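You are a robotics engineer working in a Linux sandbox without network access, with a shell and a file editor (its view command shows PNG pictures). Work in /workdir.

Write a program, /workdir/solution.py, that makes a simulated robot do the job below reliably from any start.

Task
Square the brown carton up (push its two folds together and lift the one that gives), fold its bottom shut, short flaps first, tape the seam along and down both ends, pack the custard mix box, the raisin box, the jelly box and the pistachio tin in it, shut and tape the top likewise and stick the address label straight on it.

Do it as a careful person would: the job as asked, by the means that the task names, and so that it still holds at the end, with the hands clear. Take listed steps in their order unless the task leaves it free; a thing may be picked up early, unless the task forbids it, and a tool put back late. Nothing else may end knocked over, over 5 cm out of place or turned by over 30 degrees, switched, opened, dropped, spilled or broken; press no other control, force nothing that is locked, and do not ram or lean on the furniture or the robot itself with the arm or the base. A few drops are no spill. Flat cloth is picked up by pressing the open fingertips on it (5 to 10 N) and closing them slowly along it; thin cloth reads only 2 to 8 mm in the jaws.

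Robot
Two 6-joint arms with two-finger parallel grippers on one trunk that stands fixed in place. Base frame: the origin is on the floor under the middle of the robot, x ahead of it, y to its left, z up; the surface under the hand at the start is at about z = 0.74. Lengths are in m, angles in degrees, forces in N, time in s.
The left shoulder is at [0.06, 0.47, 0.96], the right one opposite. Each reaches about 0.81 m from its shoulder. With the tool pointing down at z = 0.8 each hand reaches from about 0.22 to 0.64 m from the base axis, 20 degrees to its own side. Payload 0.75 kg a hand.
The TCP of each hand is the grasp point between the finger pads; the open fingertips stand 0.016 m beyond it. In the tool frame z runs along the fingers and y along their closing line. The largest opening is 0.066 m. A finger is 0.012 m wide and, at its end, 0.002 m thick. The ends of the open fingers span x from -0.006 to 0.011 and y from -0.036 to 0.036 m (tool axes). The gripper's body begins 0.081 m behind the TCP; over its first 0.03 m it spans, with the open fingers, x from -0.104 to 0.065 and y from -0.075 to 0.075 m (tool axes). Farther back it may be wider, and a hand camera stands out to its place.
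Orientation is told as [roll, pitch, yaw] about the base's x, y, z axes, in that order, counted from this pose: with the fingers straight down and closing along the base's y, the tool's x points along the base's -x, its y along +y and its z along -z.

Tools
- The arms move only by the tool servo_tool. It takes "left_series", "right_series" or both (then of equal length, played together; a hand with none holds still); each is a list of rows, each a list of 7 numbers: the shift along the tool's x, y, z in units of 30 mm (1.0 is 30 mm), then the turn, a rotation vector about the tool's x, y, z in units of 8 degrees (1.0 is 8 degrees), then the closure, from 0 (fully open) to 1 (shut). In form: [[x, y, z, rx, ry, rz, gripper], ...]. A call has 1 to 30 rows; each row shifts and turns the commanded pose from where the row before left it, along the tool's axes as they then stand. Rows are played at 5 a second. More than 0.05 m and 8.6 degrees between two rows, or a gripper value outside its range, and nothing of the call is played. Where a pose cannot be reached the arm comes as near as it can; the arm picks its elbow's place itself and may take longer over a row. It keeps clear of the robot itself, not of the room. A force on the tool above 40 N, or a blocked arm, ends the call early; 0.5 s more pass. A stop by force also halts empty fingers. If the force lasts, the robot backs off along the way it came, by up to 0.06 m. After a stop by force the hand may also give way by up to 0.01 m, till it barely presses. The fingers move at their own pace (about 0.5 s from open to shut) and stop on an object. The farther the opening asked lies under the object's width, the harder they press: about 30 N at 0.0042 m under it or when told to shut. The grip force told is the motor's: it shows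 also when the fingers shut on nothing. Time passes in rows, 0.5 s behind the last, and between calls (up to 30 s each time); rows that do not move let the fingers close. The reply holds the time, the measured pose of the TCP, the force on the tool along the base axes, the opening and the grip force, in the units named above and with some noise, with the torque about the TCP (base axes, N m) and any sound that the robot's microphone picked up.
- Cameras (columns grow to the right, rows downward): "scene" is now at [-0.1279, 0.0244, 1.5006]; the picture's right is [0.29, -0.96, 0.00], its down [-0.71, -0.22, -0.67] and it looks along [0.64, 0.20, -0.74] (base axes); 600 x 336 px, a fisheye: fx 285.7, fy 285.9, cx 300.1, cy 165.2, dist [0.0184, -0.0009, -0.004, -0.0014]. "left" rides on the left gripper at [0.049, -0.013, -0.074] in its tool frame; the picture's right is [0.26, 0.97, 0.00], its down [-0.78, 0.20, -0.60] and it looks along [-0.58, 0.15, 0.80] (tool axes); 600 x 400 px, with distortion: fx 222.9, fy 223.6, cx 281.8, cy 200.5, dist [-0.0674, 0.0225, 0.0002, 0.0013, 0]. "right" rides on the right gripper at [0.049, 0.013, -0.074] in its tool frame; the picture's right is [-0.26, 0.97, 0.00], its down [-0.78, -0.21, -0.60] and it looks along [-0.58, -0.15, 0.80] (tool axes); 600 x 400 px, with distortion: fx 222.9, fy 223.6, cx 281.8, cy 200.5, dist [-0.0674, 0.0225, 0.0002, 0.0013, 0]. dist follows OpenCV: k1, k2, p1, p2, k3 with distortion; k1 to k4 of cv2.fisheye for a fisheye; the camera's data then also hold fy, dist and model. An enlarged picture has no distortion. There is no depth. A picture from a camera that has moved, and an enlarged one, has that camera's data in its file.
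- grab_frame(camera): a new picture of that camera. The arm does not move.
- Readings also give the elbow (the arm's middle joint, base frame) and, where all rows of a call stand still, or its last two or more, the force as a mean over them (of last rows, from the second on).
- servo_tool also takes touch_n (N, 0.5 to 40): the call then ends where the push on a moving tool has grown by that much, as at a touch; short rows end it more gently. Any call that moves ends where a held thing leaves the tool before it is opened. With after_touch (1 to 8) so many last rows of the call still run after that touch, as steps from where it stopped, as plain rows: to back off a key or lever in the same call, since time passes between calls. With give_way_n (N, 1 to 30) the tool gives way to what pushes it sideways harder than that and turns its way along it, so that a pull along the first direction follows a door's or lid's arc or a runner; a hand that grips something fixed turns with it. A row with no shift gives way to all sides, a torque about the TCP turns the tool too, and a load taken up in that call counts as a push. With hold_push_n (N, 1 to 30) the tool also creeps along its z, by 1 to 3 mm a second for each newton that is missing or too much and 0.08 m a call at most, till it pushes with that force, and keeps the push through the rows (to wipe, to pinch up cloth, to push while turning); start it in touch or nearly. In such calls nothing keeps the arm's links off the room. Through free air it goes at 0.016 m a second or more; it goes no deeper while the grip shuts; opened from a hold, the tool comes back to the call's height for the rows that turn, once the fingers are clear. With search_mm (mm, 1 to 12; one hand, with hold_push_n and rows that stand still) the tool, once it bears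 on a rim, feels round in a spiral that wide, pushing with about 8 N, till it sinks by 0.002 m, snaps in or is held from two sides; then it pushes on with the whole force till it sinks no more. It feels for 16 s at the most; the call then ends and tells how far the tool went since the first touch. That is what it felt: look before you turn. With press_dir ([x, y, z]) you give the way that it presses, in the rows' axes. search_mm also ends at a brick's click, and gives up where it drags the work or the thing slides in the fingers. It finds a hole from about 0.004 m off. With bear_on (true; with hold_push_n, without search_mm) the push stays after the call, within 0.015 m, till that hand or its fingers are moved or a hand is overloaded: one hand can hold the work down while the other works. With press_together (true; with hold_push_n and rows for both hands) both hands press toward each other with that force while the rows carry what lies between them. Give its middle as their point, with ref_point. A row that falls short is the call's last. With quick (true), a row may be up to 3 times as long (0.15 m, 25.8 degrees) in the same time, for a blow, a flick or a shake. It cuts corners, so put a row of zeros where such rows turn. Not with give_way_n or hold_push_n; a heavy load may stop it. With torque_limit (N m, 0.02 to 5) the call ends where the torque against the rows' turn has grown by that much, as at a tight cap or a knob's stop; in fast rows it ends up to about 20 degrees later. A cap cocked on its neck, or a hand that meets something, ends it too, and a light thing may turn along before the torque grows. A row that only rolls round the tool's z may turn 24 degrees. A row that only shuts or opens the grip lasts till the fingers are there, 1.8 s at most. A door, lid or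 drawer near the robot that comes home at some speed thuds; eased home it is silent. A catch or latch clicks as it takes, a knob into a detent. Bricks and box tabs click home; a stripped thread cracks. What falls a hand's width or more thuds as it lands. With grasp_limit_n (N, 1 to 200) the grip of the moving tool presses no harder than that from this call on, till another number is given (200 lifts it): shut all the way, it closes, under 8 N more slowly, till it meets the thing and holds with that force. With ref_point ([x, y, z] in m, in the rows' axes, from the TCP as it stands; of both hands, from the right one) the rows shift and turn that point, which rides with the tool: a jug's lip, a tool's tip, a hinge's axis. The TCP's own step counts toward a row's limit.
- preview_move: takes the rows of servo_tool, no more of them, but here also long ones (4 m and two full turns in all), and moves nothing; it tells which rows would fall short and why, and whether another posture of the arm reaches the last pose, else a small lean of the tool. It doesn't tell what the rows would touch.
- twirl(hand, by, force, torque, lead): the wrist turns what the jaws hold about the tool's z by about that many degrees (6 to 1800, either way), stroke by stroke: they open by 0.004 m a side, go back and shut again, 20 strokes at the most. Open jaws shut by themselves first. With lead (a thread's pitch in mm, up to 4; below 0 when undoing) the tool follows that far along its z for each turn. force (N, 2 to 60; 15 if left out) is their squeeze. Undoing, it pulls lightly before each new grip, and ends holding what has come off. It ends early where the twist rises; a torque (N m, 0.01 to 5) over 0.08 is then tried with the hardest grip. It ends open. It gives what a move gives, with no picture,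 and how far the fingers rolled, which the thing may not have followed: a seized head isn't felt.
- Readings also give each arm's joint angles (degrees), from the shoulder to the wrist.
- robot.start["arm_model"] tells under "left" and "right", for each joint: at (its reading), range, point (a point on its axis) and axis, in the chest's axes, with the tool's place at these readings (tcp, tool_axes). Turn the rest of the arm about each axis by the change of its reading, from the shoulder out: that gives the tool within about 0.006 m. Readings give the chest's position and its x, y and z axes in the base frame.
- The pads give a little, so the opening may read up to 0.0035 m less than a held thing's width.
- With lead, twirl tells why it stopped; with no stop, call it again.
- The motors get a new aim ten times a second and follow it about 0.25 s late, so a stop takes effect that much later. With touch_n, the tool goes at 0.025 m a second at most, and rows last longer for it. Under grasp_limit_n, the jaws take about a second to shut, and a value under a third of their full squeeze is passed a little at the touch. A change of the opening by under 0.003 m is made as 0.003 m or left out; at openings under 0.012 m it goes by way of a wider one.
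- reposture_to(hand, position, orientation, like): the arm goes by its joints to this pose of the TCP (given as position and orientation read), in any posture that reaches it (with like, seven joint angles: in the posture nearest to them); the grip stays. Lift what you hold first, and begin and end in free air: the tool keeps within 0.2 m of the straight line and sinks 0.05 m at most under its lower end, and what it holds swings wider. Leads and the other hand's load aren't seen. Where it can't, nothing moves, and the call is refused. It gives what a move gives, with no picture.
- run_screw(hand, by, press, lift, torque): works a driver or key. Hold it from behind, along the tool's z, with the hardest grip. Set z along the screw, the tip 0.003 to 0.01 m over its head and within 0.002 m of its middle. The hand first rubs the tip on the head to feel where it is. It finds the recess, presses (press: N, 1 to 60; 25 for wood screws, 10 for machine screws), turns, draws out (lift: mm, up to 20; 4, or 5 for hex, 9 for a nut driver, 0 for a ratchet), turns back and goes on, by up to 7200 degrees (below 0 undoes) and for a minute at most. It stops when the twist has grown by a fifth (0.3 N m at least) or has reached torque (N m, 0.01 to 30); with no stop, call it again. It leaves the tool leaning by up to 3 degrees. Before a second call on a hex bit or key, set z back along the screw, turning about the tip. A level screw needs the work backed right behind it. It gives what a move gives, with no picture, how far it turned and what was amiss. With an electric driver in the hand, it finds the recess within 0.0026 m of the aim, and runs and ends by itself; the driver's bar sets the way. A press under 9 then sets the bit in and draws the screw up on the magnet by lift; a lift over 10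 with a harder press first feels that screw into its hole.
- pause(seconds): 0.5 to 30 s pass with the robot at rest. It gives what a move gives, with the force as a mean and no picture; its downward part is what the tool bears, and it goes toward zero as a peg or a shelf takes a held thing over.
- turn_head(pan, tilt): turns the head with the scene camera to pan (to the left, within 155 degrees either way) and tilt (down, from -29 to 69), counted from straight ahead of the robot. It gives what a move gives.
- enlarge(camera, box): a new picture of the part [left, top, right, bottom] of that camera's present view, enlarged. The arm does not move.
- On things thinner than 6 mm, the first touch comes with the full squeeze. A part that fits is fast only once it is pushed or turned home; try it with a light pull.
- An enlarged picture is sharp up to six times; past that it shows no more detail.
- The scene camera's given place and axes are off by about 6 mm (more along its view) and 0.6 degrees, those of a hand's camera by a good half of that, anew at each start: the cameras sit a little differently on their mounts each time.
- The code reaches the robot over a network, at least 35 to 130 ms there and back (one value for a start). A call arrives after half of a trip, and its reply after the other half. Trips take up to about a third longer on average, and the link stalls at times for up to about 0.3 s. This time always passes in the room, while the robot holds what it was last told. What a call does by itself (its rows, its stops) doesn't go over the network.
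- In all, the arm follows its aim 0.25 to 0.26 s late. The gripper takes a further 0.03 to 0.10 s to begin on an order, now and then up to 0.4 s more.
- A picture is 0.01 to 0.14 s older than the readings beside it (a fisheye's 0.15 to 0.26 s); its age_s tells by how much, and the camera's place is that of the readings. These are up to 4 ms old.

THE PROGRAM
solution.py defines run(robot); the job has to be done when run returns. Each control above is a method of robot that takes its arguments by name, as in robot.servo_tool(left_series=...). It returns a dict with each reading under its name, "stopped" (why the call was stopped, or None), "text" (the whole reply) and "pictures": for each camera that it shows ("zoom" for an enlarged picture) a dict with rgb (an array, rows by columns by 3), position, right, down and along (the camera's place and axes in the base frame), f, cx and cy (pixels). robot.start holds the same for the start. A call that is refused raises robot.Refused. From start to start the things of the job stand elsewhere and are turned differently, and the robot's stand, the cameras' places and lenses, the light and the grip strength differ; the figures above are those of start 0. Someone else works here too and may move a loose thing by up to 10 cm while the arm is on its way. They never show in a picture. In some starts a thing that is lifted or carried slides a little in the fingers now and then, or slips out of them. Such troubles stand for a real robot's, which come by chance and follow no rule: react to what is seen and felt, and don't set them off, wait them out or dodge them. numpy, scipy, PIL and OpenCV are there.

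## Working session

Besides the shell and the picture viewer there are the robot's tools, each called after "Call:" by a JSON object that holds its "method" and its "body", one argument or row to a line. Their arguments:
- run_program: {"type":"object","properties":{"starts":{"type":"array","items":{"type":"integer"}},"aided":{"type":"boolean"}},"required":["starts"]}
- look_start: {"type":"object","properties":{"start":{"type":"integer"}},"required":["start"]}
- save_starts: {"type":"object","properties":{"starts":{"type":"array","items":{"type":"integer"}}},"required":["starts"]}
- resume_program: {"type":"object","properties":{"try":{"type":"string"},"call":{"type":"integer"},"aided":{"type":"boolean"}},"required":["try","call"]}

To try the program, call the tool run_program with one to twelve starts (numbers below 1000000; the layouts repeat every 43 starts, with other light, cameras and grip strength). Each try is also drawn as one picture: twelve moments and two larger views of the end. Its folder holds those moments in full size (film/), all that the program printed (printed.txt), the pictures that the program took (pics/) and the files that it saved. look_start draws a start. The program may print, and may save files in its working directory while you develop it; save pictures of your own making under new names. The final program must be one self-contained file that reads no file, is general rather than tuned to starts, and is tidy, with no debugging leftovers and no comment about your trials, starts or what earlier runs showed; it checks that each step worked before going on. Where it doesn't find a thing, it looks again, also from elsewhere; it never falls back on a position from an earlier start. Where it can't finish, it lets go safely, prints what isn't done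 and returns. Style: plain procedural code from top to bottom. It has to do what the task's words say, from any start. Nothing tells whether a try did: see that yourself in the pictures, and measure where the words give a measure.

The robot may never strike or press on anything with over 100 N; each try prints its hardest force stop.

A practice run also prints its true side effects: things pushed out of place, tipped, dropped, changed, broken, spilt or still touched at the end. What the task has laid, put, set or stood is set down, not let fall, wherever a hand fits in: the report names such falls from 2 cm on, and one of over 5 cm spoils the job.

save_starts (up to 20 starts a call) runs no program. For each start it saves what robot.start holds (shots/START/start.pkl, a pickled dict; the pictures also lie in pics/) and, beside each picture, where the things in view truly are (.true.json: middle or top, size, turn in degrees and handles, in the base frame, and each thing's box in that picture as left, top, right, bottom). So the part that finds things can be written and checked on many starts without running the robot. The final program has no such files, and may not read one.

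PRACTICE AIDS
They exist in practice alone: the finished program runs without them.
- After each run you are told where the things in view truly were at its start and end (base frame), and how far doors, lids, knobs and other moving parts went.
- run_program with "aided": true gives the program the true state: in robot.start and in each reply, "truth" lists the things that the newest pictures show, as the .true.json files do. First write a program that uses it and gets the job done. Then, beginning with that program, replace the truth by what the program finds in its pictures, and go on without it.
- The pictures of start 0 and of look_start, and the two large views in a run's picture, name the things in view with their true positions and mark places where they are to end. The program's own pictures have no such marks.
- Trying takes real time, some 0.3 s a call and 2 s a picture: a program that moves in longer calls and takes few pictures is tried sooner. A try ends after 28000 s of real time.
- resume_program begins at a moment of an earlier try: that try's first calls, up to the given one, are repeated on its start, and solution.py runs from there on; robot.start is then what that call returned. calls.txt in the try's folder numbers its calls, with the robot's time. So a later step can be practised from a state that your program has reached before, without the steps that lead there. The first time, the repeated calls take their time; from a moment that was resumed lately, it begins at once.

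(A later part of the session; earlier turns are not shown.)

View /workdir/v/m.png

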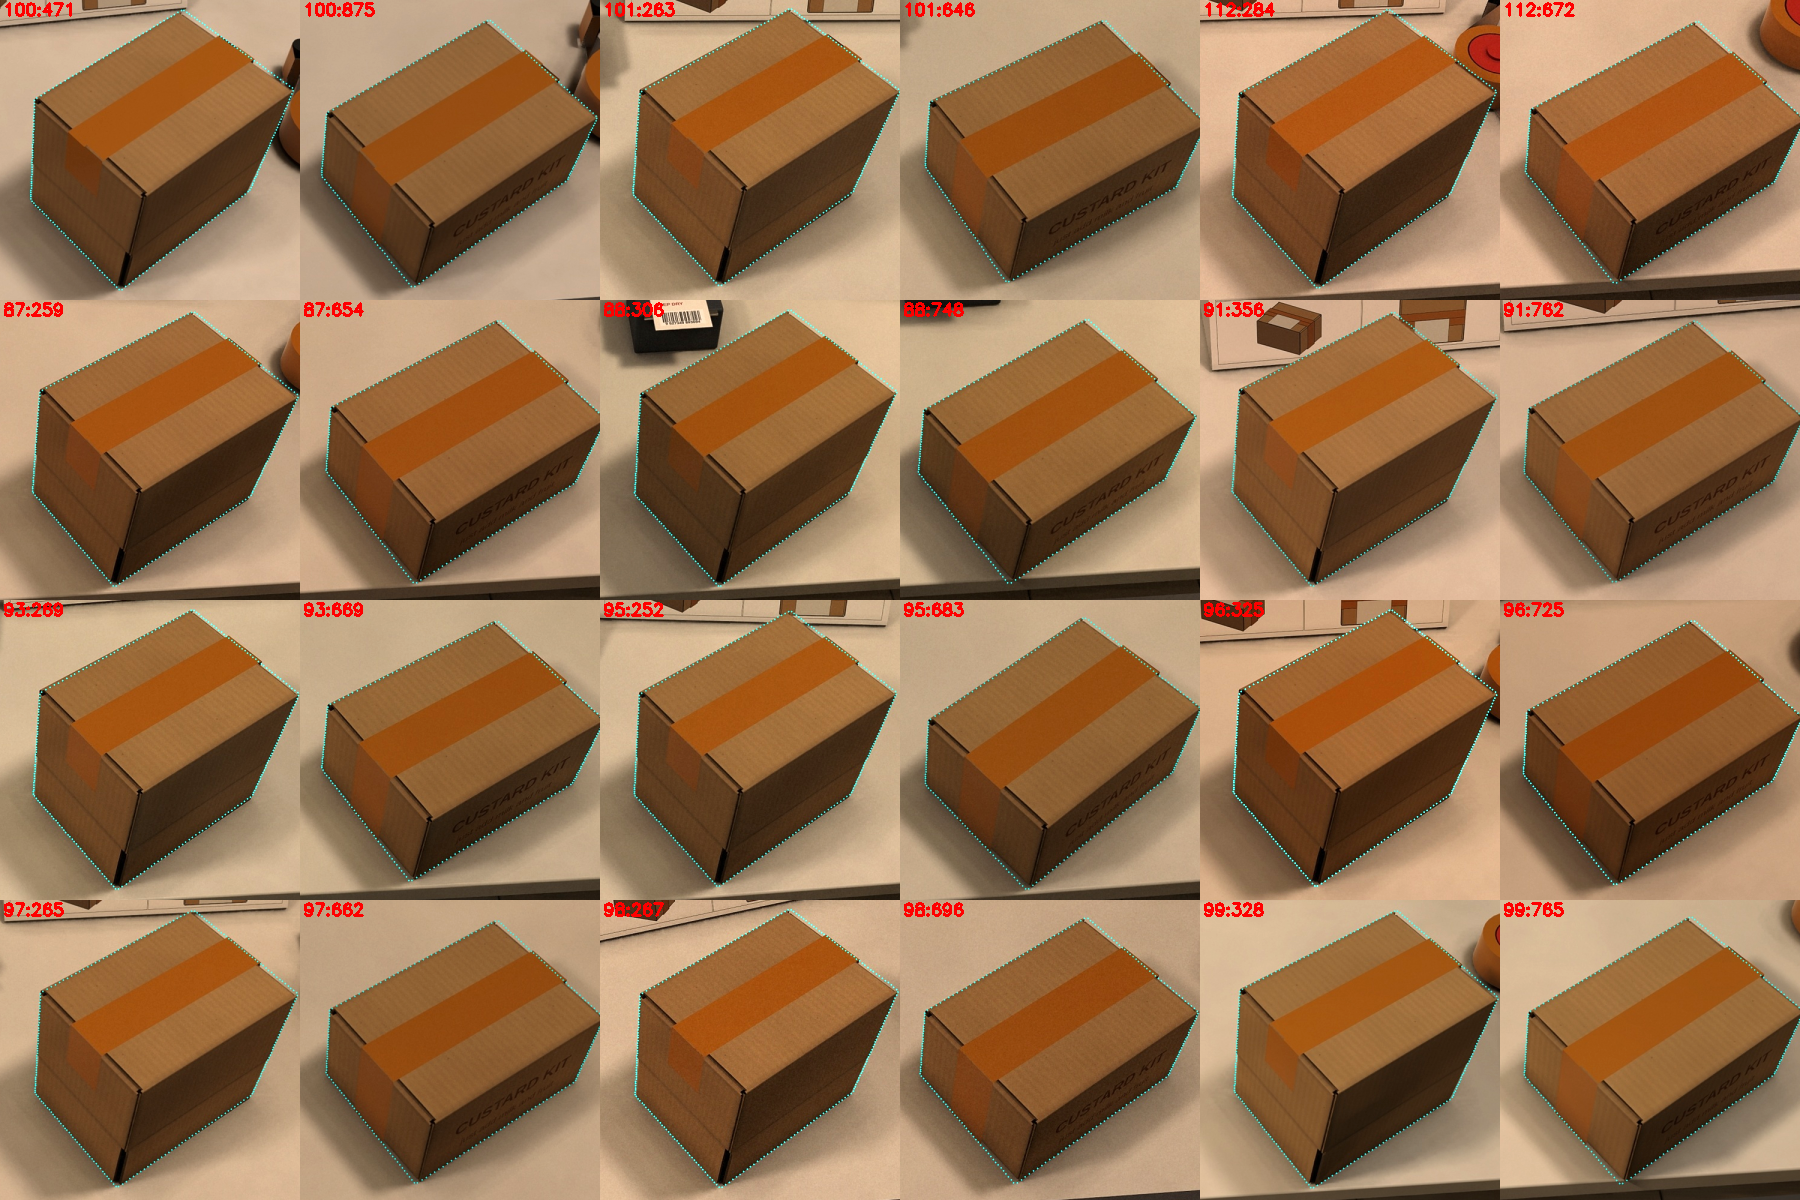

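```bash
cd /workdir && ./clean.py && cp solution.py keep/clean_b.py && awk '/making room|-- the carton|-- carton/{f=1} /-- taping/{f=0} f' solution.py | head -520; grep -n '^# ----' solution.py
```

```text
unknown set()
2200 lines, longest 151
# ---------------------------------------------------------------- making room

def shove(hand, place, size, distance, level=0.0):
    """Pushes a flat thing towards the other hand, with both open fingertips at its edge. Gives where it should be then.

    The fingertips glide on the table, or at the given level over it.
    """
    quarters = int(np.round((90 - place[2]) / 90))
    middle, way = frame_at(place + vec(0, 0, 90 * quarters + 90 + 90 * SIDE[hand]))

    def tips(travel, up=0.002 + level):
        return {hand: in_reach(hand, middle + way * (travel - size[quarters % 2] / 2 - 0.006) + Z * up, tool_axes(-Z, -way))}

    arms[hand]['grip'] = 0.0
    swing(**tips(-0.016, 0.11))
    move(**tips(-0.016, 0.02), speed=0.015)
    settle(hand)
    for travel in (-0.016, distance + 0.004):
        move(**tips(travel), speed=0.008, free=False, push={hand: -Z * 2 * (level == 0)})
    move(**tips(distance - 0.015, 0.008), speed=0.008, free=False)
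    move(**tips(distance - 0.015, 0.11), speed=0.02)
    park(hand)
    return place + vec(*way[:2], 0) * distance


def find_board(guess, reach, turns=TURNS / 2):
    for more in (0, 0.08):
        picture = enlarge(grab('scene'), frame_at(guess)[0], 0.18 + reach + more)
        place = spot(picture, board_shape, guess, reach + more, guess[2] + turns)
        if place is not None:
            return place
    raise RuntimeError('the board is not to be seen')


def make_room():
    """Where the board with the goods lies in front of the robot, pushes it to the left."""
    for _ in range(3):
        middle = vec(*np.mean([state['places'][name][:2] for name in GOODS], 0), 0)
        if middle[1] > 0.07:
            return
        place = find_board(middle, 0.012, np.arange(0, 180, 3))
        room = table_goes_on(frame_at(place)[0] + Y * 0.14, Y, 0.06) + 0.07
        goal = shove('right', place, BOARD_SIZE, min(0.125 - place[1], room))
        state['board'] = [place if state['board'] is None else state['board'][0], goal]
        for name in GOODS:
            state['places'][name] = find_thing(name, state['places'][name] + goal - place)
            state['goods'][name] = np.append(state['places'][name], BOARD)
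    raise RuntimeError('the board cannot be pushed aside')


# ---------------------------------------------------------------- the carton

LENGTH, WIDTH, WALL, FLAP = 0.21, 0.15, 0.106, 0.075
BOTTOM_UP, UPRIGHT, SHUT = WALL + FLAP, WALL + 0.001, 0.003


def carton_shape(numbers, rim, lying=False):
    """The numbers are the place, the shear and the inward angles of the left, right, far and near upper flap.

    A lying carton has its rim towards the robot, and its place is under the middle of that rim.
    """
    middle, along = frame_at(numbers)
    ahead = np.cross(along, Z)
    foot, across, up = (middle + ahead * rim + Z * 0.078, Z, -ahead) if lying else (middle, ahead, Z)
    across = across * cos(numbers[3]) + along * sin(numbers[3])
    shape = [np.array([foot + along * u + across * v + up * w
                       for u in (-0.108, 0.108) for v in (-0.0775, 0.0775) for w in (0.002, rim)])]
    for angle, out, half, side, span, length in zip(
            numbers[4:], (along, -along, across, -across), (0.107, 0.107, 0.077, 0.077),
            (across, across, along, along), (0.0715, 0.0715, 0.103, 0.103), (0.073, 0.073, 0.079, 0.079)):
        shape.append(np.array([foot + up * rim + out * half + side * span * s + (up * cos(angle) - out * sin(angle)) * r
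                               for s in (-1, 1) for r in (0, length)]))
    return [('brown', corners) for corners in shape]


def find_carton(*guesses):
    """The carton, as the best fitting guess of (place, rim, flaps, lying); `flaps` is empty when it is shut."""
    def model(place, rim, flaps, lying):
        return (lambda numbers: carton_shape(numbers, rim + SHUT * (len(flaps) == 0), lying), vec(*place, 0, *flaps),
                [0.01, 0.01, 5, 10 if lying and rim == BOTTOM_UP else 3] + [10] * len(flaps))

    best = guesses[0]
    if len(guesses) > 1:
        best = max(guesses, key=lambda guess: match('scene', *model(*guess), 0.13, guess[0][2] + TURNS)[1])
    (shape_at, guess, spread), (_, rim, flaps, lying) = model(*best), best
    numbers = find('carton', shape_at, guess, spread, least=0.58)
    centre, along = frame_at(numbers)
    state['heap'] = (centre, 0.2, 0.16) if lying else (centre, 0.17, rim + FLAP * bool(len(flaps)))
    state['guesses'] = [(numbers[:3], rim, numbers[4:], lying)]
    state['box'] = {'centre': centre, 'along': along, 'rim': rim, 'place': numbers[:3], 'shear': numbers[3],
                    'flaps': numbers[4:], 'open': (numbers[6:] < 45).any(), 'lying': lying, 'shape': shape_at(numbers)}
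    return state['box']


def expect(place, rim, flaps=(0, 0, 0, 0), lying=False):
    """Notes how the next deed should leave the carton."""
    state['guesses'].append((place, rim, flaps, lying))


def find_again():
    """The carton, as it was last seen or as it is expected."""
    return find_carton(*state['guesses'])


def check_unmoved(what, shape):
    if not lies_at([close_up(grab('scene'), shape)], shape):
        raise RuntimeError(f'the {what} is no longer where it was')


def leaning(towards, degrees, x):
    """Tool axes with the fingers down and the hand leaning towards a level direction."""
    return tool_axes(-Z * cos(degrees) - towards * sin(degrees), x)


def find_flat(near):
    """Place of the flat carton, with its heading pointing away from the printed wall."""
    place = find_thing('carton', near)
    picture = close_up(grab('scene'), flat_shape(place))
    middle, along = frame_at(place, TABLE + 0.008)
    u, v = np.meshgrid(np.arange(0.05, 0.15, 0.001), np.arange(-0.035, 0.035, 0.001))
    walls = [sample(picture['value'], project(picture, middle + side * along * u[..., None] + np.cross(along, Z) * v[..., None]))
             for side in (-1, 1)]
    ink = [np.nanmean(np.abs(np.diff(np.log(wall + 0.02)))) for wall in walls]
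    place = place + vec(0, 0, 180 * (ink[1] > ink[0]))
    return measure([picture], flat_shape, place, (0.01, 0.01, 5))[0]


def carry_flat(place, goal):
    """Takes the flat carton between the fingertips, by two opposite edges, and slides it towards the goal."""
    turn = wrap(goal[2] - place[2])
    quarters = np.round((90 - np.clip(turn / 2, -40, 40) - place[2]) / 90)
    first, half = wrap(place[2] + 90 * quarters), 0.13 if quarters % 2 else 0.18
    turn = np.clip(first + turn, 42, 138) - first
    shift = np.append(goal[:2] - place[:2], turn)
    at_thin_fold = {0: 'left', 2: 'right'}.get(quarters % 4)
    aside = np.clip(0.27 - place[0] + half * abs(cos(first)) + 0.03, 0, 0.07)

    def hands(share, out=0.0, up=0.0, force=0.0):
        middle, across = frame_at(vec(*place[:2], first) + shift * share, TABLE + up)
        ahead = np.cross(across, Z)
        poses = {hand: in_reach(hand, middle + ahead * aside + across * SIDE[hand] * (half + 0.002 + out)
                                + Z * (0.002 if hand == at_thin_fold else 0.005), tool_axes(-Z, -ahead)) for hand in HANDS}
        return dict(poses, push={hand: -across * SIDE[hand] * force - Z * 2.5 * (hand == at_thin_fold and up == 0) for hand in HANDS})

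    arms['left']['grip'] = arms['right']['grip'] = 1.0
    swing(**hands(0, 0.012, 0.12))
    move(**hands(0, 0.012, 0.025), speed=0.02)
    settle(*HANDS)
    if lies_at([close_up(grab('scene'), flat_shape(place))], flat_shape(place)):
        move(**hands(0, 0.012), speed=0.008, free=False)
        for share in np.linspace(0, 1, 2 + int(abs(turn) / 15)):
            move(**hands(share, force=6), speed=0.008, turn=3, free=False)
            if np.linalg.norm(read_pose('left')[0] - read_pose('right')[0]) < 2 * half - 0.008:
                break
        move(**hands(share, 0.012), speed=0.006, free=False)
    move(shifted('left', Z * 0.14), shifted('right', Z * 0.14), speed=0.02)


def goods_edge():
    return min(shape_of(name, state['places'][name])[0][1][:, 1].min() for name in GOODS)


def fold_travel(place):
    """How far the left fold has to go to the right while the carton rises, to leave the left hand room."""
    middle, along = frame_at(place)
    return np.clip((middle + along * 0.18)[1] - min(-0.04, goods_edge() - 0.175), 0.03, 0.125)


def room_at(place):
    """The least gap that the flat carton and the hands at its folds would have at that place."""
    middle, along = frame_at(place)
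    solids = [corners[::len(corners) // 16 + 1] for name in (*GOODS, 'tape gun') for _, corners in shape_of(name, state['places'][name])]
    points = np.vstack([np.linspace(corners[:, None], corners[None], 5).reshape(-1, 3) for corners in solids]) - middle
    u, v = points @ along, np.abs(points @ np.cross(along, Z))
    gaps = [np.maximum(np.abs(u - centre) - length, v - width).min() for centre, length, width in ((-0.04, 0.29, 0.03), (0.01, 0.2, 0.14))]
    foot = middle + along * (0.18 - fold_travel(place))
    return min(*gaps, 0.712 - np.linalg.norm((foot - shoulder('left'))[:2]))


def lay_ready():
    """Brings the flat carton to where both hands can work on it. Gives its place."""
    goal = max((vec(x, y, angle) for x in np.arange(0.36, 0.42, 0.01) for y in np.arange(-0.26, -0.04, 0.01) for angle in range(81, 104, 4)),
               key=lambda place: min(room_at(place), 0.018) - np.abs(place - (0.395, -0.12, 93)) @ (0.03, 0.01, 0.0002))
    place = state['places']['carton']
    for _ in range(7):
        place = find_flat(place)
        if (np.abs(wrap(place - goal)) < (0.025, 0.04, 11)).all() and room_at(place) > min(room_at(goal), 0.014) - 0.009:
            return place
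        if np.linalg.norm(place[:2] - shoulder('left')[:2]) > 0.86:
            place = shove('right', place, (0.36, 0.26), 0.1)
        else:
            carry_flat(place, goal)
            park(*HANDS)
            place = goal
    raise RuntimeError('the flat carton cannot be brought into place')


def at_folds(place, angle, force=0.0, share=0.0, left_tilt=22, right_tilt=35, level=0.009, out=0.0, up=0.0):
    """The hands at the folds of the tube that has risen by that angle; the right fold lies between the parted fingers."""
    middle, along = frame_at(place)
    ahead = np.cross(along, Z)
    foot = middle + along * (0.18 - fold_travel(place) * share)
    rise = (Z * sin(angle) - along * cos(angle)) * np.interp(angle, (30, 55), (0, 0.008))
    fold = foot - along * (LENGTH + WIDTH * cos(angle)) + Z * (np.interp(angle, (9, 45), (level, 0.006)) + WIDTH * sin(angle))
    parted = (along * cos(right_tilt) + Z * sin(right_tilt)) * 0.012
    return {'left': in_reach('left', foot + rise + along * (0.002 + out) + Z * (0.001 + up), leaning(along, left_tilt, -ahead)),
            'right': (fold + parted - along * out + Z * up, leaning(-along, right_tilt, -ahead)),
            'push': {'left': -along * min(force, 15) - Z * (2 + 0.17 * force) * (angle < 25 and up == 0),
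                     'right': unit(foot - fold) * force}}


def squeeze(place, angle, force, *details, **more):
    """Pushes the folds together, and gives how far apart the hands are then."""
    move(**at_folds(place, angle, force, *details, **more), speed=0.008 if angle else 0.004, free=False)
    span = np.linalg.norm(read_pose('left')[0] - read_pose('right')[0])
    if angle < 50 and force > 5 and span < np.linalg.norm(arms['left']['aim'][0] - arms['right']['aim'][0]) - 0.014:
        raise RuntimeError('a fingertip has slipped off its fold')
    return span


def lift_fold(place):
    """Pushes the folds of the flat carton together and lifts the right one, harder and at other heights till it gives."""
    along = frame_at(place)[1]
    for level, force in ((0.008, 20), (0.01, 22), (0.007, 24)):
        move(**at_folds(place, 0, level=level, out=0.011), speed=0.008, free=False)
        squeeze(place, 0, 3, level=level)
        flat = squeeze(place, 0, force, level=level)
        squeeze(place, 9, force, level=level)
        squeeze(place, 20, force - 3, level=level)
        if squeeze(place, 30, 12, 0, 22, 40, level) < flat - 0.003:
            return
        move(shifted('left', along * 0.012), shifted('right', -along * 0.03), speed=0.008, free=False)
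    raise RuntimeError('the fold does not give')


def square_up(place):
    """Raises the tube between the two hands and bends it past square, so that it stays."""
    middle, along = frame_at(place)
    ahead, corner = np.cross(along, Z), middle + along * (0.18 - fold_travel(place) - LENGTH) + Z * 0.004
    risen = place[3] if len(place) > 3 else 0

    def lean_on(angle, force):
        tips = corner + WIDTH * (Z * sin(angle) - along * cos(angle)) + (along * cos(15) + Z * sin(15)) * 0.012
        move(right=(tips, leaning(-along, 15, -ahead)), speed=0.01, push={'right': unit(along * 0.2 - Z) * force}, free=False)

    arms['left']['grip'], arms['right']['grip'] = 1.0, 0.7
    swing(**at_folds(place, risen, out=0.011, up=0.15))
    move(**at_folds(place, risen, out=0.011, up=0.018))
    check_unmoved('carton', flat_shape(place))
    if risen:
        move(**at_folds(place, risen - 3, out=0.011), speed=0.008, free=False)
        squeeze(place, risen - 3, 3, 0, 22, 40)
    else:
        lift_fold(place)
    for stage in ((30, 6, 0, 22, 40), (45, 6, 0.1, 22, 45), (54, 4, 0.45, 24, 48), (62, 4, 0.75, 30, 50), (75, 3, 0.95, 44, 50),
                  (90, 3, 1, 46, 40), (96, 3, 1, 46, 30)):
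        if stage[0] > (risen or 30):
            squeeze(place, *stage)
    lean_on(98, 14)
    move(left=[shifted('left', along * 0.06 + Z * 0.08),
               in_reach('left', corner + along * 0.41 + Z * 0.25, leaning(along, 22, -ahead))], speed=0.02)
    for angle, force in ((110, 10), (122, 6), (134, 5)):
        lean_on(angle, force)
    pause(10)
    for angle in (120, 105, 97):
        lean_on(angle, 1)
    move(right=shifted('right', Z * 0.03), speed=0.008)
    move(right=shifted('right', Z * 0.1))


def stand_up(box, goal):
    """Takes the open carton by the long flap that ends up on the far side, and stands it at the goal."""
    along, ahead = box['along'], np.cross(box['along'], Z)
    turn = wrap(goal[2] - box['place'][2])
    middle, goal_along = frame_at(goal)
    last_edge = middle - np.cross(goal_along, Z) * WIDTH / 2
    if box['lying']:
        first_edge = box['centre'] + along * WIDTH / 2 * sin(box['shear']) + ahead * box['rim']
        stages = [(angle, 1 - cos(angle), min(1, angle / 60), lift)
                  for angle, lift in zip(range(0, 91, 10), (0, 0, 0.005, 0.01, 0.012, 0.012, 0.012, 0.012, 0.01, 0.006))]
    else:
        first_edge = box['centre'] - ahead * WIDTH / 2
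        stages = [(90, 0, 0, 0), (90, 0, 0, 0.006), (90, 1, 1, 0.006)]

    def grasp(angle, shifted_by, turned_by, lift, back=0.0):
        side = rot(Z, turn * turned_by) @ along
        tube = rot(side, angle) @ np.column_stack([np.cross(side, Z), side, Z])
        hinge = first_edge + (last_edge - first_edge) * shifted_by + tube @ vec(-box['rim'], 0, WIDTH + 0.005)
        fingers = rot(side, max(18, angle + 2)) @ np.cross(side, Z)
        return hinge + Z * lift - fingers * (0.019 + back), tool_axes(fingers, -side)

    arms['right']['grip'] = 0.0
    swing(right=grasp(*stages[0][:3], 0.1 * box['lying'], 0.095))
    move(right=grasp(*stages[0], 0.095), speed=0.02)
    check_unmoved('carton', box['shape'])
    move(right=grasp(*stages[0]), speed=0.015)
    pinch_card('right')
    move(right=[grasp(*stage) for stage in stages[1:]], speed=0.015, turn=5)
    move(right=grasp(90, 1, 1, -0.002), speed=0.004, free=False)
    jaws(right=0)
    move(right=shifted('right', Z * 0.09), speed=0.02)


def pinch_card(hand):
    jaws(**{hand: 1}, grasp_limit_n=200)
    if not 0.0012 < read_gap(hand) < 0.006:
        raise RuntimeError('the fingers have missed the flap')


def box_point(box, u, v, z):
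    """A point by its place along the seam, across it and over the rim."""
    return box['centre'] + box['along'] * u + np.cross(box['along'], Z) * v + Z * (box['rim'] + z)


def gap_offset(box):
    """How far the gap between the short flaps lies to the left of the right hand, seen by the edge of the flap under it."""
    picture, lengths, widths = grab('right'), np.arange(-0.04, 0, 0.0005), np.arange(-0.035, -0.015, 0.002)
    points = read_pose('right')[0] + box['along'] * lengths[:, None, None] + np.cross(box['along'], Z) * widths[:, None]
    card = sample(np.log(picture['value'] + 0.03) + likeness(picture, 'brown'), project(picture, points)).mean(1)
    fall = -5 * ndimage.gaussian_filter1d(card, 2, order=1, mode='nearest')
    offset = lengths[fall.argmax()] + 0.031
    if not fall.max() > 0.4 or offset < -0.0047:
        raise RuntimeError('the right short flap has slipped from under the finger')
    return offset


def fold_short_flaps(box):
    """Folds both short flaps in at once, and leaves the open right hand on the two of them."""
    along = box['along']
    ahead = np.cross(along, Z)
    aside = rot(Z, 4) @ along

    def left(angle, radius, v=0.0, out=0.0):
        u = LENGTH / 2 + 0.005 * cos(angle) - radius * sin(angle) + out
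        return box_point(box, u, v, radius * cos(angle) - 0.002), leaning(aside, 55, -aside)

    def right(angle, v=0.0, out=0.0, radius=0.064):
        u = 0.033 - LENGTH / 2 - 0.003 * cos(angle) + (radius + 0.003) * sin(angle) - out
        return box_point(box, u, v, radius * cos(angle) - 0.002), tool_axes(-Z, -ahead)

    arms['left']['grip'], arms['right']['grip'] = 1.0, 0.0
    swing(left(0, 0.13, out=0.03), right(0, out=0.025, radius=0.13))
    check_unmoved('carton', box['shape'])
    move(left(0, 0.06, out=0.02), right(0, out=0.02), speed=0.015)
    settle(*HANDS)
    for left_angle, radius, right_angle, v in ((0, 0.06, 0, 0), (20, 0.06, 20, 0), (45, 0.056, 40, 0), (70, 0.05, 55, 0.015),
                                               (99, 0.045, 70, 0.03), (100, 0.045, 94, 0.03)):
        force = 3.0 * (left_angle > 0)
        move(left(left_angle, radius, -v), right(right_angle, v), speed=0.006, free=False,
             push={'left': (-along * cos(left_angle) - Z * sin(left_angle)) * force * 1.2,
                   'right': (along * cos(right_angle) - Z * sin(right_angle)) * force})
    for deeper, enough in ((0, 0.0017), (2, 0.0022), (5, 0.0032), (8, 0.0042), (8, 0.0042)):
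        offset = gap_offset(box)
        if offset < enough:
            break
        move(left=left(100 + deeper, 0.045, -0.03), speed=0.004, free=False, push={'left': arms['left']['push']})
        move(right=shifted('right', along * max(0.002, offset - 0.001)), speed=0.004, free=False, push={'right': -Z * 3})
    else:
        raise RuntimeError('the fingers do not reach from one short flap to the other')
    move(left=[shifted('left', along * 0.01 + Z * 0.03), shifted('left', along * 0.09 + Z * 0.06)], speed=0.015)


def over_seam(box, z):
    """The right hand with one fingertip over each long flap."""
    return box_point(box, -0.005, 0, z), leaning(-box['along'], 15, box['along'])


def fold_long_flaps(box):
    """Turns the near flap over the short ones, folds the far one and leaves the open right hand on the seam."""
    along = box['along']
    ahead = np.cross(along, Z)

    def pinch(angle, back=0.0):
        up = Z * cos(angle) + ahead * sin(angle)
        fingers = -up * cos(75) - along * sin(75)
        return box_point(box, 0.064, -WIDTH / 2 - 0.002, 0) + up * 0.046 - fingers * back, tool_axes(fingers, -up)

    def far(angle, radius, lean, out=0.0):
        tip = box_point(box, -0.005, WIDTH / 2 + 0.004 - radius * sin(angle) + out, radius * cos(angle) + 0.002 * sin(angle))
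        return tip - (ahead * cos(lean) - Z * sin(lean)) * 0.033, rot(along, lean) @ over_seam(box, 0)[1]

    arms['left']['grip'] = 0.0
    far_open, near_open = box['flaps'][2:]
    swing(left=pinch(near_open, 0.08), flipped=['left'])
    settle('left')
    move(left=pinch(near_open), speed=0.015)
    pinch_card('left')
    for first, last in ((near_open, 36), (36, 56)):
        move(left=[pinch(angle) for angle in np.linspace(first, last, 5)], turn=4, free=False)
        if np.linalg.norm(read_pose('left')[0] - arms['left']['aim'][0]) > 0.0095:
            raise RuntimeError('a short flap is in the way of the long one')
    move(right=[shifted('right', Z * 0.11), far(far_open, 0.1, 0, 0.02), far(far_open, 0.06, 15, 0.02)], speed=0.02)
    for angle, radius, lean in ((far_open, 0.06, 15), (far_open / 2 + 8, 0.06, 15), (15, 0.062, 15), (30, 0.062, 15), (42, 0.062, 15), (52, 0.057, 8)):
        force = (-ahead * cos(angle) - Z * sin(angle)) * 6.2 * (angle > far_open)
        move(arms['left']['aim'], far(angle, radius, lean), speed=0.006, free=False,
             push={'left': -force * vec(1, 1, 0) - Z * 6, 'right': force - Z * 2 * (angle > 10)})
    move(arms['left']['aim'], over_seam(box, 0.034), speed=0.006, free=False, push={'right': -Z * 8 - ahead * 3, 'left': ahead * 2})
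    jaws(left=0.65)
    move(left=pinch(52, 0.1), speed=0.015)


def take_over_seam(box):
    """The right hand presses both long flaps shut; then the open left hand holds them down instead."""
    def astride(z, out=0.0):
        return box_point(box, 0.07 + out, 0, z), leaning(box['along'], 42, box['along'])

    move(right=over_seam(box, 0.003), speed=0.006, free=False, push={'right': -Z * 11})
    arms['left']['grip'] = 0.0
    swing(left=astride(0.06, 0.06))
    move(left=astride(0.02), speed=0.02)
    move(left=astride(0.003), speed=0.006, free=False, push={'left': -Z * 14})
    arms['left']['holds'] = 'flaps'
    move(right=shifted('right', Z * 0.01), speed=0.005, free=False)
    move(right=shifted('right', Z * 0.06 - box['along'] * 0.04), speed=0.02)


def slide(box, goal):
    """Slides the standing carton between the open hands, each astride one of two opposite corners."""
    turn = wrap(goal[2] - box['place'][2])
    height = box['rim'] - 0.035

    def hands(share, out=0.0, up=0.0, force=0.0):
        along = rot(Z, turn * share) @ box['along']
        middle = box['centre'] + (frame_at(goal)[0] - box['centre']) * share + Z * (height + up)
        corner = along * 0.11 + np.cross(along, Z) * 0.077
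        way = rot(Z, -45) @ along
        tips = corner + way * (out - 0.033)
        return {'left': in_reach('left', middle + tips + way * out + along * up, leaning(way, 55, way)),
                'right': in_reach('right', middle - tips, leaning(-way, 17, -way)),
                'push': {'left': -unit(corner) * force, 'right': unit(corner) * force}}

    arms['left']['grip'] = arms['right']['grip'] = 0.0
    swing(**hands(0, 0.023, 0.07))
    check_unmoved('carton', box['shape'])
    move(**hands(0, 0.023), speed=0.02)
    move(**hands(0, force=3), speed=0.008, free=False)
    for share in (0.25, 0.5, 0.75, 1):
        move(**hands(share, force=3), speed=0.01, turn=3, free=False, wait=int(share))
    move(**hands(1, 0.023), speed=0.012, free=False)
    move(**hands(1, 0.023, 0.07))


def tip_over(box):
    """Lays the carton on its far wall: the left hand presses its foot down, the right one leads its near top edge."""
    along = box['along']
    ahead = np.cross(along, Z)
    foot = box['centre'] + ahead * 0.077

    def astride(angle, back=0.0):
        skew = 30 + angle * 0.38
        tips = ahead * (0.033 * cos(skew) - 0.154) + Z * (0.185 - 0.033 * sin(skew)) - along * 0.015
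        lean = rot(along, angle - skew)
        return in_reach('right', foot + rot(along, angle) @ tips + lean @ Z * (0.002 + back), lean @ leaning(-along, 50, along))

    def press(angle, up=0.0):
        tip = along * 0.025 - ahead * 0.018 + Z * (0.185 + up)
        return in_reach('left', foot + rot(along, angle) @ tip, leaning(along, 45, along))

    arms['left']['grip'], arms['right']['grip'] = 0.85, 0.0
    swing(press(0, 0.05), astride(0, 0.07))
    check_unmoved('carton', box['shape'])
    move(press(0, 0.015), astride(0, 0.01), speed=0.01)
    move(left=press(0), speed=0.005, free=False, push={'left': -Z * 6})
    for angle in (6, 12, 18, 24):
        move(press(angle), astride(angle), speed=0.006, free=False, wait=0,
             push={'left': rot(along, angle) @ -Z * (6 - angle / 8)})
    move(left=[press(24, 0.03), shifted('left', along * 0.15 + Z * 0.08 - ahead * 0.06)], speed=0.02)
    for angle in range(30, 91, 10):
        move(right=astride(angle), speed=0.01, turn=4, free=False, wait=0)
    move(right=shifted('right', Z * 0.05 + ahead * 0.01), speed=0.01)
    move(right=shifted('right', Z * 0.04 - ahead * 0.12))


def spread_flaps(box):
    """Bends both long flaps outwards, so that a hand fits between them."""
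    along = box['along']
    ahead = np.cross(along, Z)

    def hands(angle, inside=0.0, up=0.0, force=0.0):
        v, z = WIDTH / 2 - 0.004 + 0.06 * sin(angle) - inside, 0.06 * cos(angle) + 0.003 * sin(angle) + up
        return {'left': (box_point(box, 0.066 + up, v, z), leaning(along, 43, along)),
                'right': (box_point(box, 0.06, -v, z), leaning(-along, 20, along)),
                'push': {hand: (ahead * SIDE[hand] * cos(angle) - Z * sin(angle)) * force for hand in HANDS}}

    arms['left']['grip'] = arms['right']['grip'] = 1.0
    swing(**hands(0, 0.02, 0.06))
    check_unmoved('carton', box['shape'])
    move(**hands(0, 0.02), speed=0.015)
    for angle in (0, 20, 40, 58):
        move(**hands(angle, force=3 * (angle > 0)), speed=0.008, free=False)
    pause(8)
    move(**hands(25, 0.02), speed=0.01, free=False)
    move(**hands(25, 0.02, 0.08))


20:# ---------------------------------------------------------------- geometry
61:# ---------------------------------------------------------------- arm model
134:# ---------------------------------------------------------------- moving
372:# ---------------------------------------------------------------- cameras
431:# ---------------------------------------------------------------- seeing
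690:# ---------------------------------------------------------------- the things and the first survey
860:# ---------------------------------------------------------------- making room
910:# ---------------------------------------------------------------- the carton
1355:# ---------------------------------------------------------------- taping
1699:# ---------------------------------------------------------------- packing
1864:# ---------------------------------------------------------------- the label
1982:# ---------------------------------------------------------------- the job
```

Call:
{"method": "run_program", "body": {
  "starts": [28,29,30,31,32,33,34,35,36,37,38,39],
  "aided": false
}}

```text
start 28: the program ran to its end; ended at 1236 s after 720 calls; force stops 0; side effects: none; picture: runs/123_start28/film.png
truly, at the start (base frame, m): brown carton middle [0.391, -0.165, 0.742], turned -69.0 degrees; custard mix box middle [0.318, 0.102, 0.771], turned -92.0 degrees; brown carton inside top [0.346, -0.181, 0.818], turned -69.0 degrees; raisin box middle [0.427, 0.088, 0.765], turned -92.0 degrees; jelly box middle [0.437, 0.208, 0.764], turned -8.0 degrees; pistachio tin middle [0.328, 0.227, 0.771], turned -95.0 degrees; address label middle [0.614, 0.045, 0.815], turned -73.0 degrees; brown carton left wall middle [0.38, -0.137, 0.748], turned to 2.0 degrees (shut 90.0, open 0.0); brown carton left top flap middle [0.462, -0.106, 0.748], turned to 0.0 degrees (shut 90.0, open 0.0); brown carton left bottom flap middle [0.298, -0.167, 0.748], turned to 0.0 degrees (shut 90.0, open 0.0); brown carton front top flap middle [0.476, -0.133, 0.742], turned to 0.0 degrees (shut 90.0, open 0.0); brown carton front bottom flap middle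 [0.305, -0.197, 0.742], turned to 0.0 degrees (shut 90.0, open 0.0); brown carton back wall middle [0.443, -0.305, 0.751], turned to 178.0 degrees (shut 90.0, open 0.0); brown carton back top flap middle [0.529, -0.273, 0.751], turned to 0.0 degrees (shut 90.0, open 0.0); brown carton back bottom flap middle [0.358, -0.337, 0.751], turned to 0.0 degrees (shut 90.0, open 0.0); goods board middle [0.382, 0.152, 0.745], turned -95.0 degrees
truly, at the end (base frame, m): brown carton middle [0.431, -0.172, 0.795], turned -55.0 degrees; raisin box middle [0.342, -0.18, 0.805], turned 125.0 degrees; address label middle [0.338, -0.232, 0.85], turned 35.0 degrees; red tape gun middle [0.523, -0.509, 0.769], turned 27.0 degrees; brown carton right top flap middle [0.407, -0.273, 0.844], turned to 89.9 degrees (shut 90.0, open 0.0); brown carton right wall middle [0.429, -0.304, 0.795], turned to 89.4 degrees (shut 90.0, open 0.0); brown carton back top flap middle [0.337, -0.239, 0.848], turned to 90.2 degrees (shut 90.0, open 0.0); brown carton back wall middle [0.305, -0.261, 0.795], turned to 90.6 degrees (shut 90.0, open 0.0); goods board middle [0.382, 0.152, 0.745], turned -95.0 degrees
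truly, parts that move: brown carton left wall turns from 90 (shut) to 0 (open) degrees: 2 at the start, 2 to 135 on the way, 89.4 at the end; brown carton left top flap turns from 90 (shut) to 0 (open) degrees: 0 at the start, 0 to 105.7 on the way, 89.9 at the end; brown carton left bottom flap turns from 90 (shut) to 0 (open) degrees: 0 at the start, 0 to 105.6 on the way, 89.7 at the end; brown carton front top flap turns from 90 (shut) to 0 (open) degrees: 0 at the start, -44.5 to 90.3 on the way, 90.2 at the end; brown carton front bottom flap turns from 90 (shut) to 0 (open) degrees: 0 at the start, -3.1 to 90.3 on the way, 90 at the end; brown carton back wall turns from 90 (shut) to 0 (open) degrees: 178 at the start, 45 to 178 on the way, 90.6 at the end; brown carton back top flap turns from 90 (shut) to 0 (open) degrees: 0 at the start, -52 to 90.3 on the way, 90.2 at the end; brown carton back bottom flap turns from 90 (shut) to 0 (open) degrees: 0 at the start, -9 to 90.3 on the way, 90 at the end
Done: the carton is packed, taped and labelled.

start 29: the program ran to its end; ended at 1381 s after 806 calls; force stops 0; side effects: none; picture: runs/123_start29/film.png
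truly, at the start (base frame, m): brown carton middle [0.397, -0.119, 0.742], turned -74.0 degrees; custard mix box middle [0.321, 0.095, 0.771], turned -90.0 degrees; brown carton inside top [0.352, -0.132, 0.818], turned -74.0 degrees; raisin box middle [0.43, 0.085, 0.765], turned -90.0 degrees; jelly box middle [0.436, 0.205, 0.764], turned -6.0 degrees; pistachio tin middle [0.327, 0.22, 0.771], turned -93.0 degrees; address label middle [0.644, 0.064, 0.815], turned -105.0 degrees; goods board middle [0.383, 0.147, 0.745], turned -93.0 degrees; brown carton left wall middle [0.389, -0.09, 0.748], turned to 2.0 degrees (shut 90.0, open 0.0); brown carton left bottom flap middle [0.305, -0.114, 0.748], turned to 0.0 degrees (shut 90.0, open 0.0); brown carton front bottom flap middle [0.31, -0.144, 0.742], turned to 0.0 degrees (shut 90.0, open 0.0); brown carton left top flap middle [0.473, -0.065, 0.748], turned to 0.0 degrees (shut 90.0, open 0.0); brown carton back bottom flap middle [0.352, -0.288, 0.751], turned to 0.0 degrees (shut 90.0, open 0.0); brown carton back wall middle [0.439, -0.262, 0.751], turned to 178.0 degrees (shut 90.0, open 0.0); brown carton front top flap middle [0.485, -0.093, 0.742], turned to 0.0 degrees (shut 90.0, open 0.0); brown carton back top flap middle [0.527, -0.237, 0.751], turned to 0.0 degrees (shut 90.0, open 0.0)
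truly, at the end (base frame, m): brown carton middle [0.445, -0.184, 0.795], turned -61.0 degrees; raisin box middle [0.358, -0.183, 0.805], turned 119.0 degrees; address label middle [0.351, -0.239, 0.85], turned -151.0 degrees; red tape gun middle [0.521, -0.511, 0.769], turned 33.0 degrees; brown carton right top flap middle [0.411, -0.281, 0.844], turned to 89.9 degrees (shut 90.0, open 0.0); brown carton right wall middle [0.429, -0.315, 0.795], turned to 89.7 degrees (shut 90.0, open 0.0); brown carton back top flap middle [0.344, -0.24, 0.848], turned to 90.2 degrees (shut 90.0, open 0.0); brown carton back wall middle [0.311, -0.258, 0.795], turned to 90.3 degrees (shut 90.0, open 0.0); goods board middle [0.383, 0.147, 0.745], turned -93.0 degrees
truly, parts that move: brown carton left wall turns from 90 (shut) to 0 (open) degrees: 2 at the start, 2 to 134.1 on the way, 89.7 at the end; brown carton left bottom flap turns from 90 (shut) to 0 (open) degrees: 0 at the start, 0 to 105.7 on the way, 89.7 at the end; brown carton front bottom flap turns from 90 (shut) to 0 (open) degrees: 0 at the start, -4.4 to 90.3 on the way, 90 at the end; brown carton left top flap turns from 90 (shut) to 0 (open) degrees: 0 at the start, -5.2 to 105.9 on the way, 89.9 at the end; brown carton back bottom flap turns from 90 (shut) to 0 (open) degrees: 0 at the start, -11.7 to 90.3 on the way, 90 at the end; brown carton back wall turns from 90 (shut) to 0 (open) degrees: 178 at the start, 45.9 to 178 on the way, 90.3 at the end; brown carton front top flap turns from 90 (shut) to 0 (open) degrees: 0 at the start, -39.4 to 90.3 on the way, 90.2 at the end; brown carton back top flap turns from 90 (shut) to 0 (open) degrees: 0 at the start, -49.5 to 90.3 on the way, 90.2 at the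 end
Trouble while trying to pack the raisin box: a move was stopped in row 4 (right hand): the held thing left the tool; the commanded pose is now the measured one
Trouble while trying to pack the raisin box: a move was stopped in row 4 (right hand): the held thing left the tool; the commanded pose is now the measured one
Done: the carton is packed, taped and labelled.

start 30: the program ran to its end; ended at 1318 s after 766 calls; force stops 0; side effects: none; picture: runs/123_start30/film.png
truly, at the start (base frame, m): brown carton middle [0.384, -0.113, 0.742], turned -55.0 degrees; custard mix box middle [0.323, 0.125, 0.771], turned -89.0 degrees; brown carton inside top [0.346, -0.14, 0.818], turned -55.0 degrees; raisin box middle [0.433, 0.116, 0.765], turned -89.0 degrees; jelly box middle [0.437, 0.236, 0.764], turned -5.0 degrees; pistachio tin middle [0.328, 0.25, 0.771], turned -92.0 degrees; address label middle [0.622, 0.151, 0.815], turned -67.0 degrees; goods board middle [0.385, 0.178, 0.745], turned -92.0 degrees; brown carton left bottom flap middle [0.295, -0.139, 0.748], turned to 0.0 degrees (shut 90.0, open 0.0); brown carton left wall middle [0.367, -0.089, 0.748], turned to 2.0 degrees (shut 90.0, open 0.0); brown carton front bottom flap middle [0.31, -0.166, 0.742], turned to 0.0 degrees (shut 90.0, open 0.0); brown carton left top flap middle [0.438, -0.038, 0.748], turned to 0.0 degrees (shut 90.0, open 0.0); brown carton front top flap middle [0.459, -0.06, 0.742], turned to 0.0 degrees (shut 90.0, open 0.0); brown carton back wall middle [0.471, -0.235, 0.751], turned to 178.0 degrees (shut 90.0, open 0.0); brown carton back bottom flap middle [0.397, -0.288, 0.751], turned to 0.0 degrees (shut 90.0, open 0.0); brown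 carton back top flap middle [0.546, -0.182, 0.751], turned to 0.0 degrees (shut 90.0, open 0.0)
truly, at the end (base frame, m): brown carton middle [0.435, -0.17, 0.795], turned -61.0 degrees; raisin box middle [0.347, -0.169, 0.805], turned 119.0 degrees; address label middle [0.343, -0.225, 0.85], turned -152.0 degrees; red tape gun middle [0.551, -0.527, 0.769], turned 4.0 degrees; goods board middle [0.385, 0.178, 0.745], turned -92.0 degrees; brown carton right wall middle [0.42, -0.301, 0.795], turned to 89.5 degrees (shut 90.0, open 0.0); brown carton right top flap middle [0.402, -0.267, 0.844], turned to 89.9 degrees (shut 90.0, open 0.0); brown carton back top flap middle [0.335, -0.227, 0.848], turned to 90.2 degrees (shut 90.0, open 0.0)
truly, parts that move: brown carton left bottom flap turns from 90 (shut) to 0 (open) degrees: 0 at the start, 0 to 105.4 on the way, 89.7 at the end; brown carton left wall turns from 90 (shut) to 0 (open) degrees: 2 at the start, 2 to 135 on the way, 89.5 at the end; brown carton front bottom flap turns from 90 (shut) to 0 (open) degrees: 0 at the start, -2.8 to 90.3 on the way, 90 at the end; brown carton left top flap turns from 90 (shut) to 0 (open) degrees: 0 at the start, -11.8 to 105.7 on the way, 89.9 at the end; brown carton front top flap turns from 90 (shut) to 0 (open) degrees: 0 at the start, -26.8 to 90.3 on the way, 90.2 at the end; brown carton back wall turns from 90 (shut) to 0 (open) degrees: 178 at the start, 45 to 178 on the way, 90.5 at the end; brown carton back bottom flap turns from 90 (shut) to 0 (open) degrees: 0 at the start, -11.7 to 90.3 on the way, 90 at the end; brown carton back top flap turns from 90 (shut) to 0 (open) degrees: 0 at the start, -51.6 to 90.3 on the way, 90.2 at the end
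Done: the carton is packed, taped and labelled.

start 31: the program ran to its end; ended at 1350 s after 810 calls; force stops 0; side effects: none; picture: runs/123_start31/film.png
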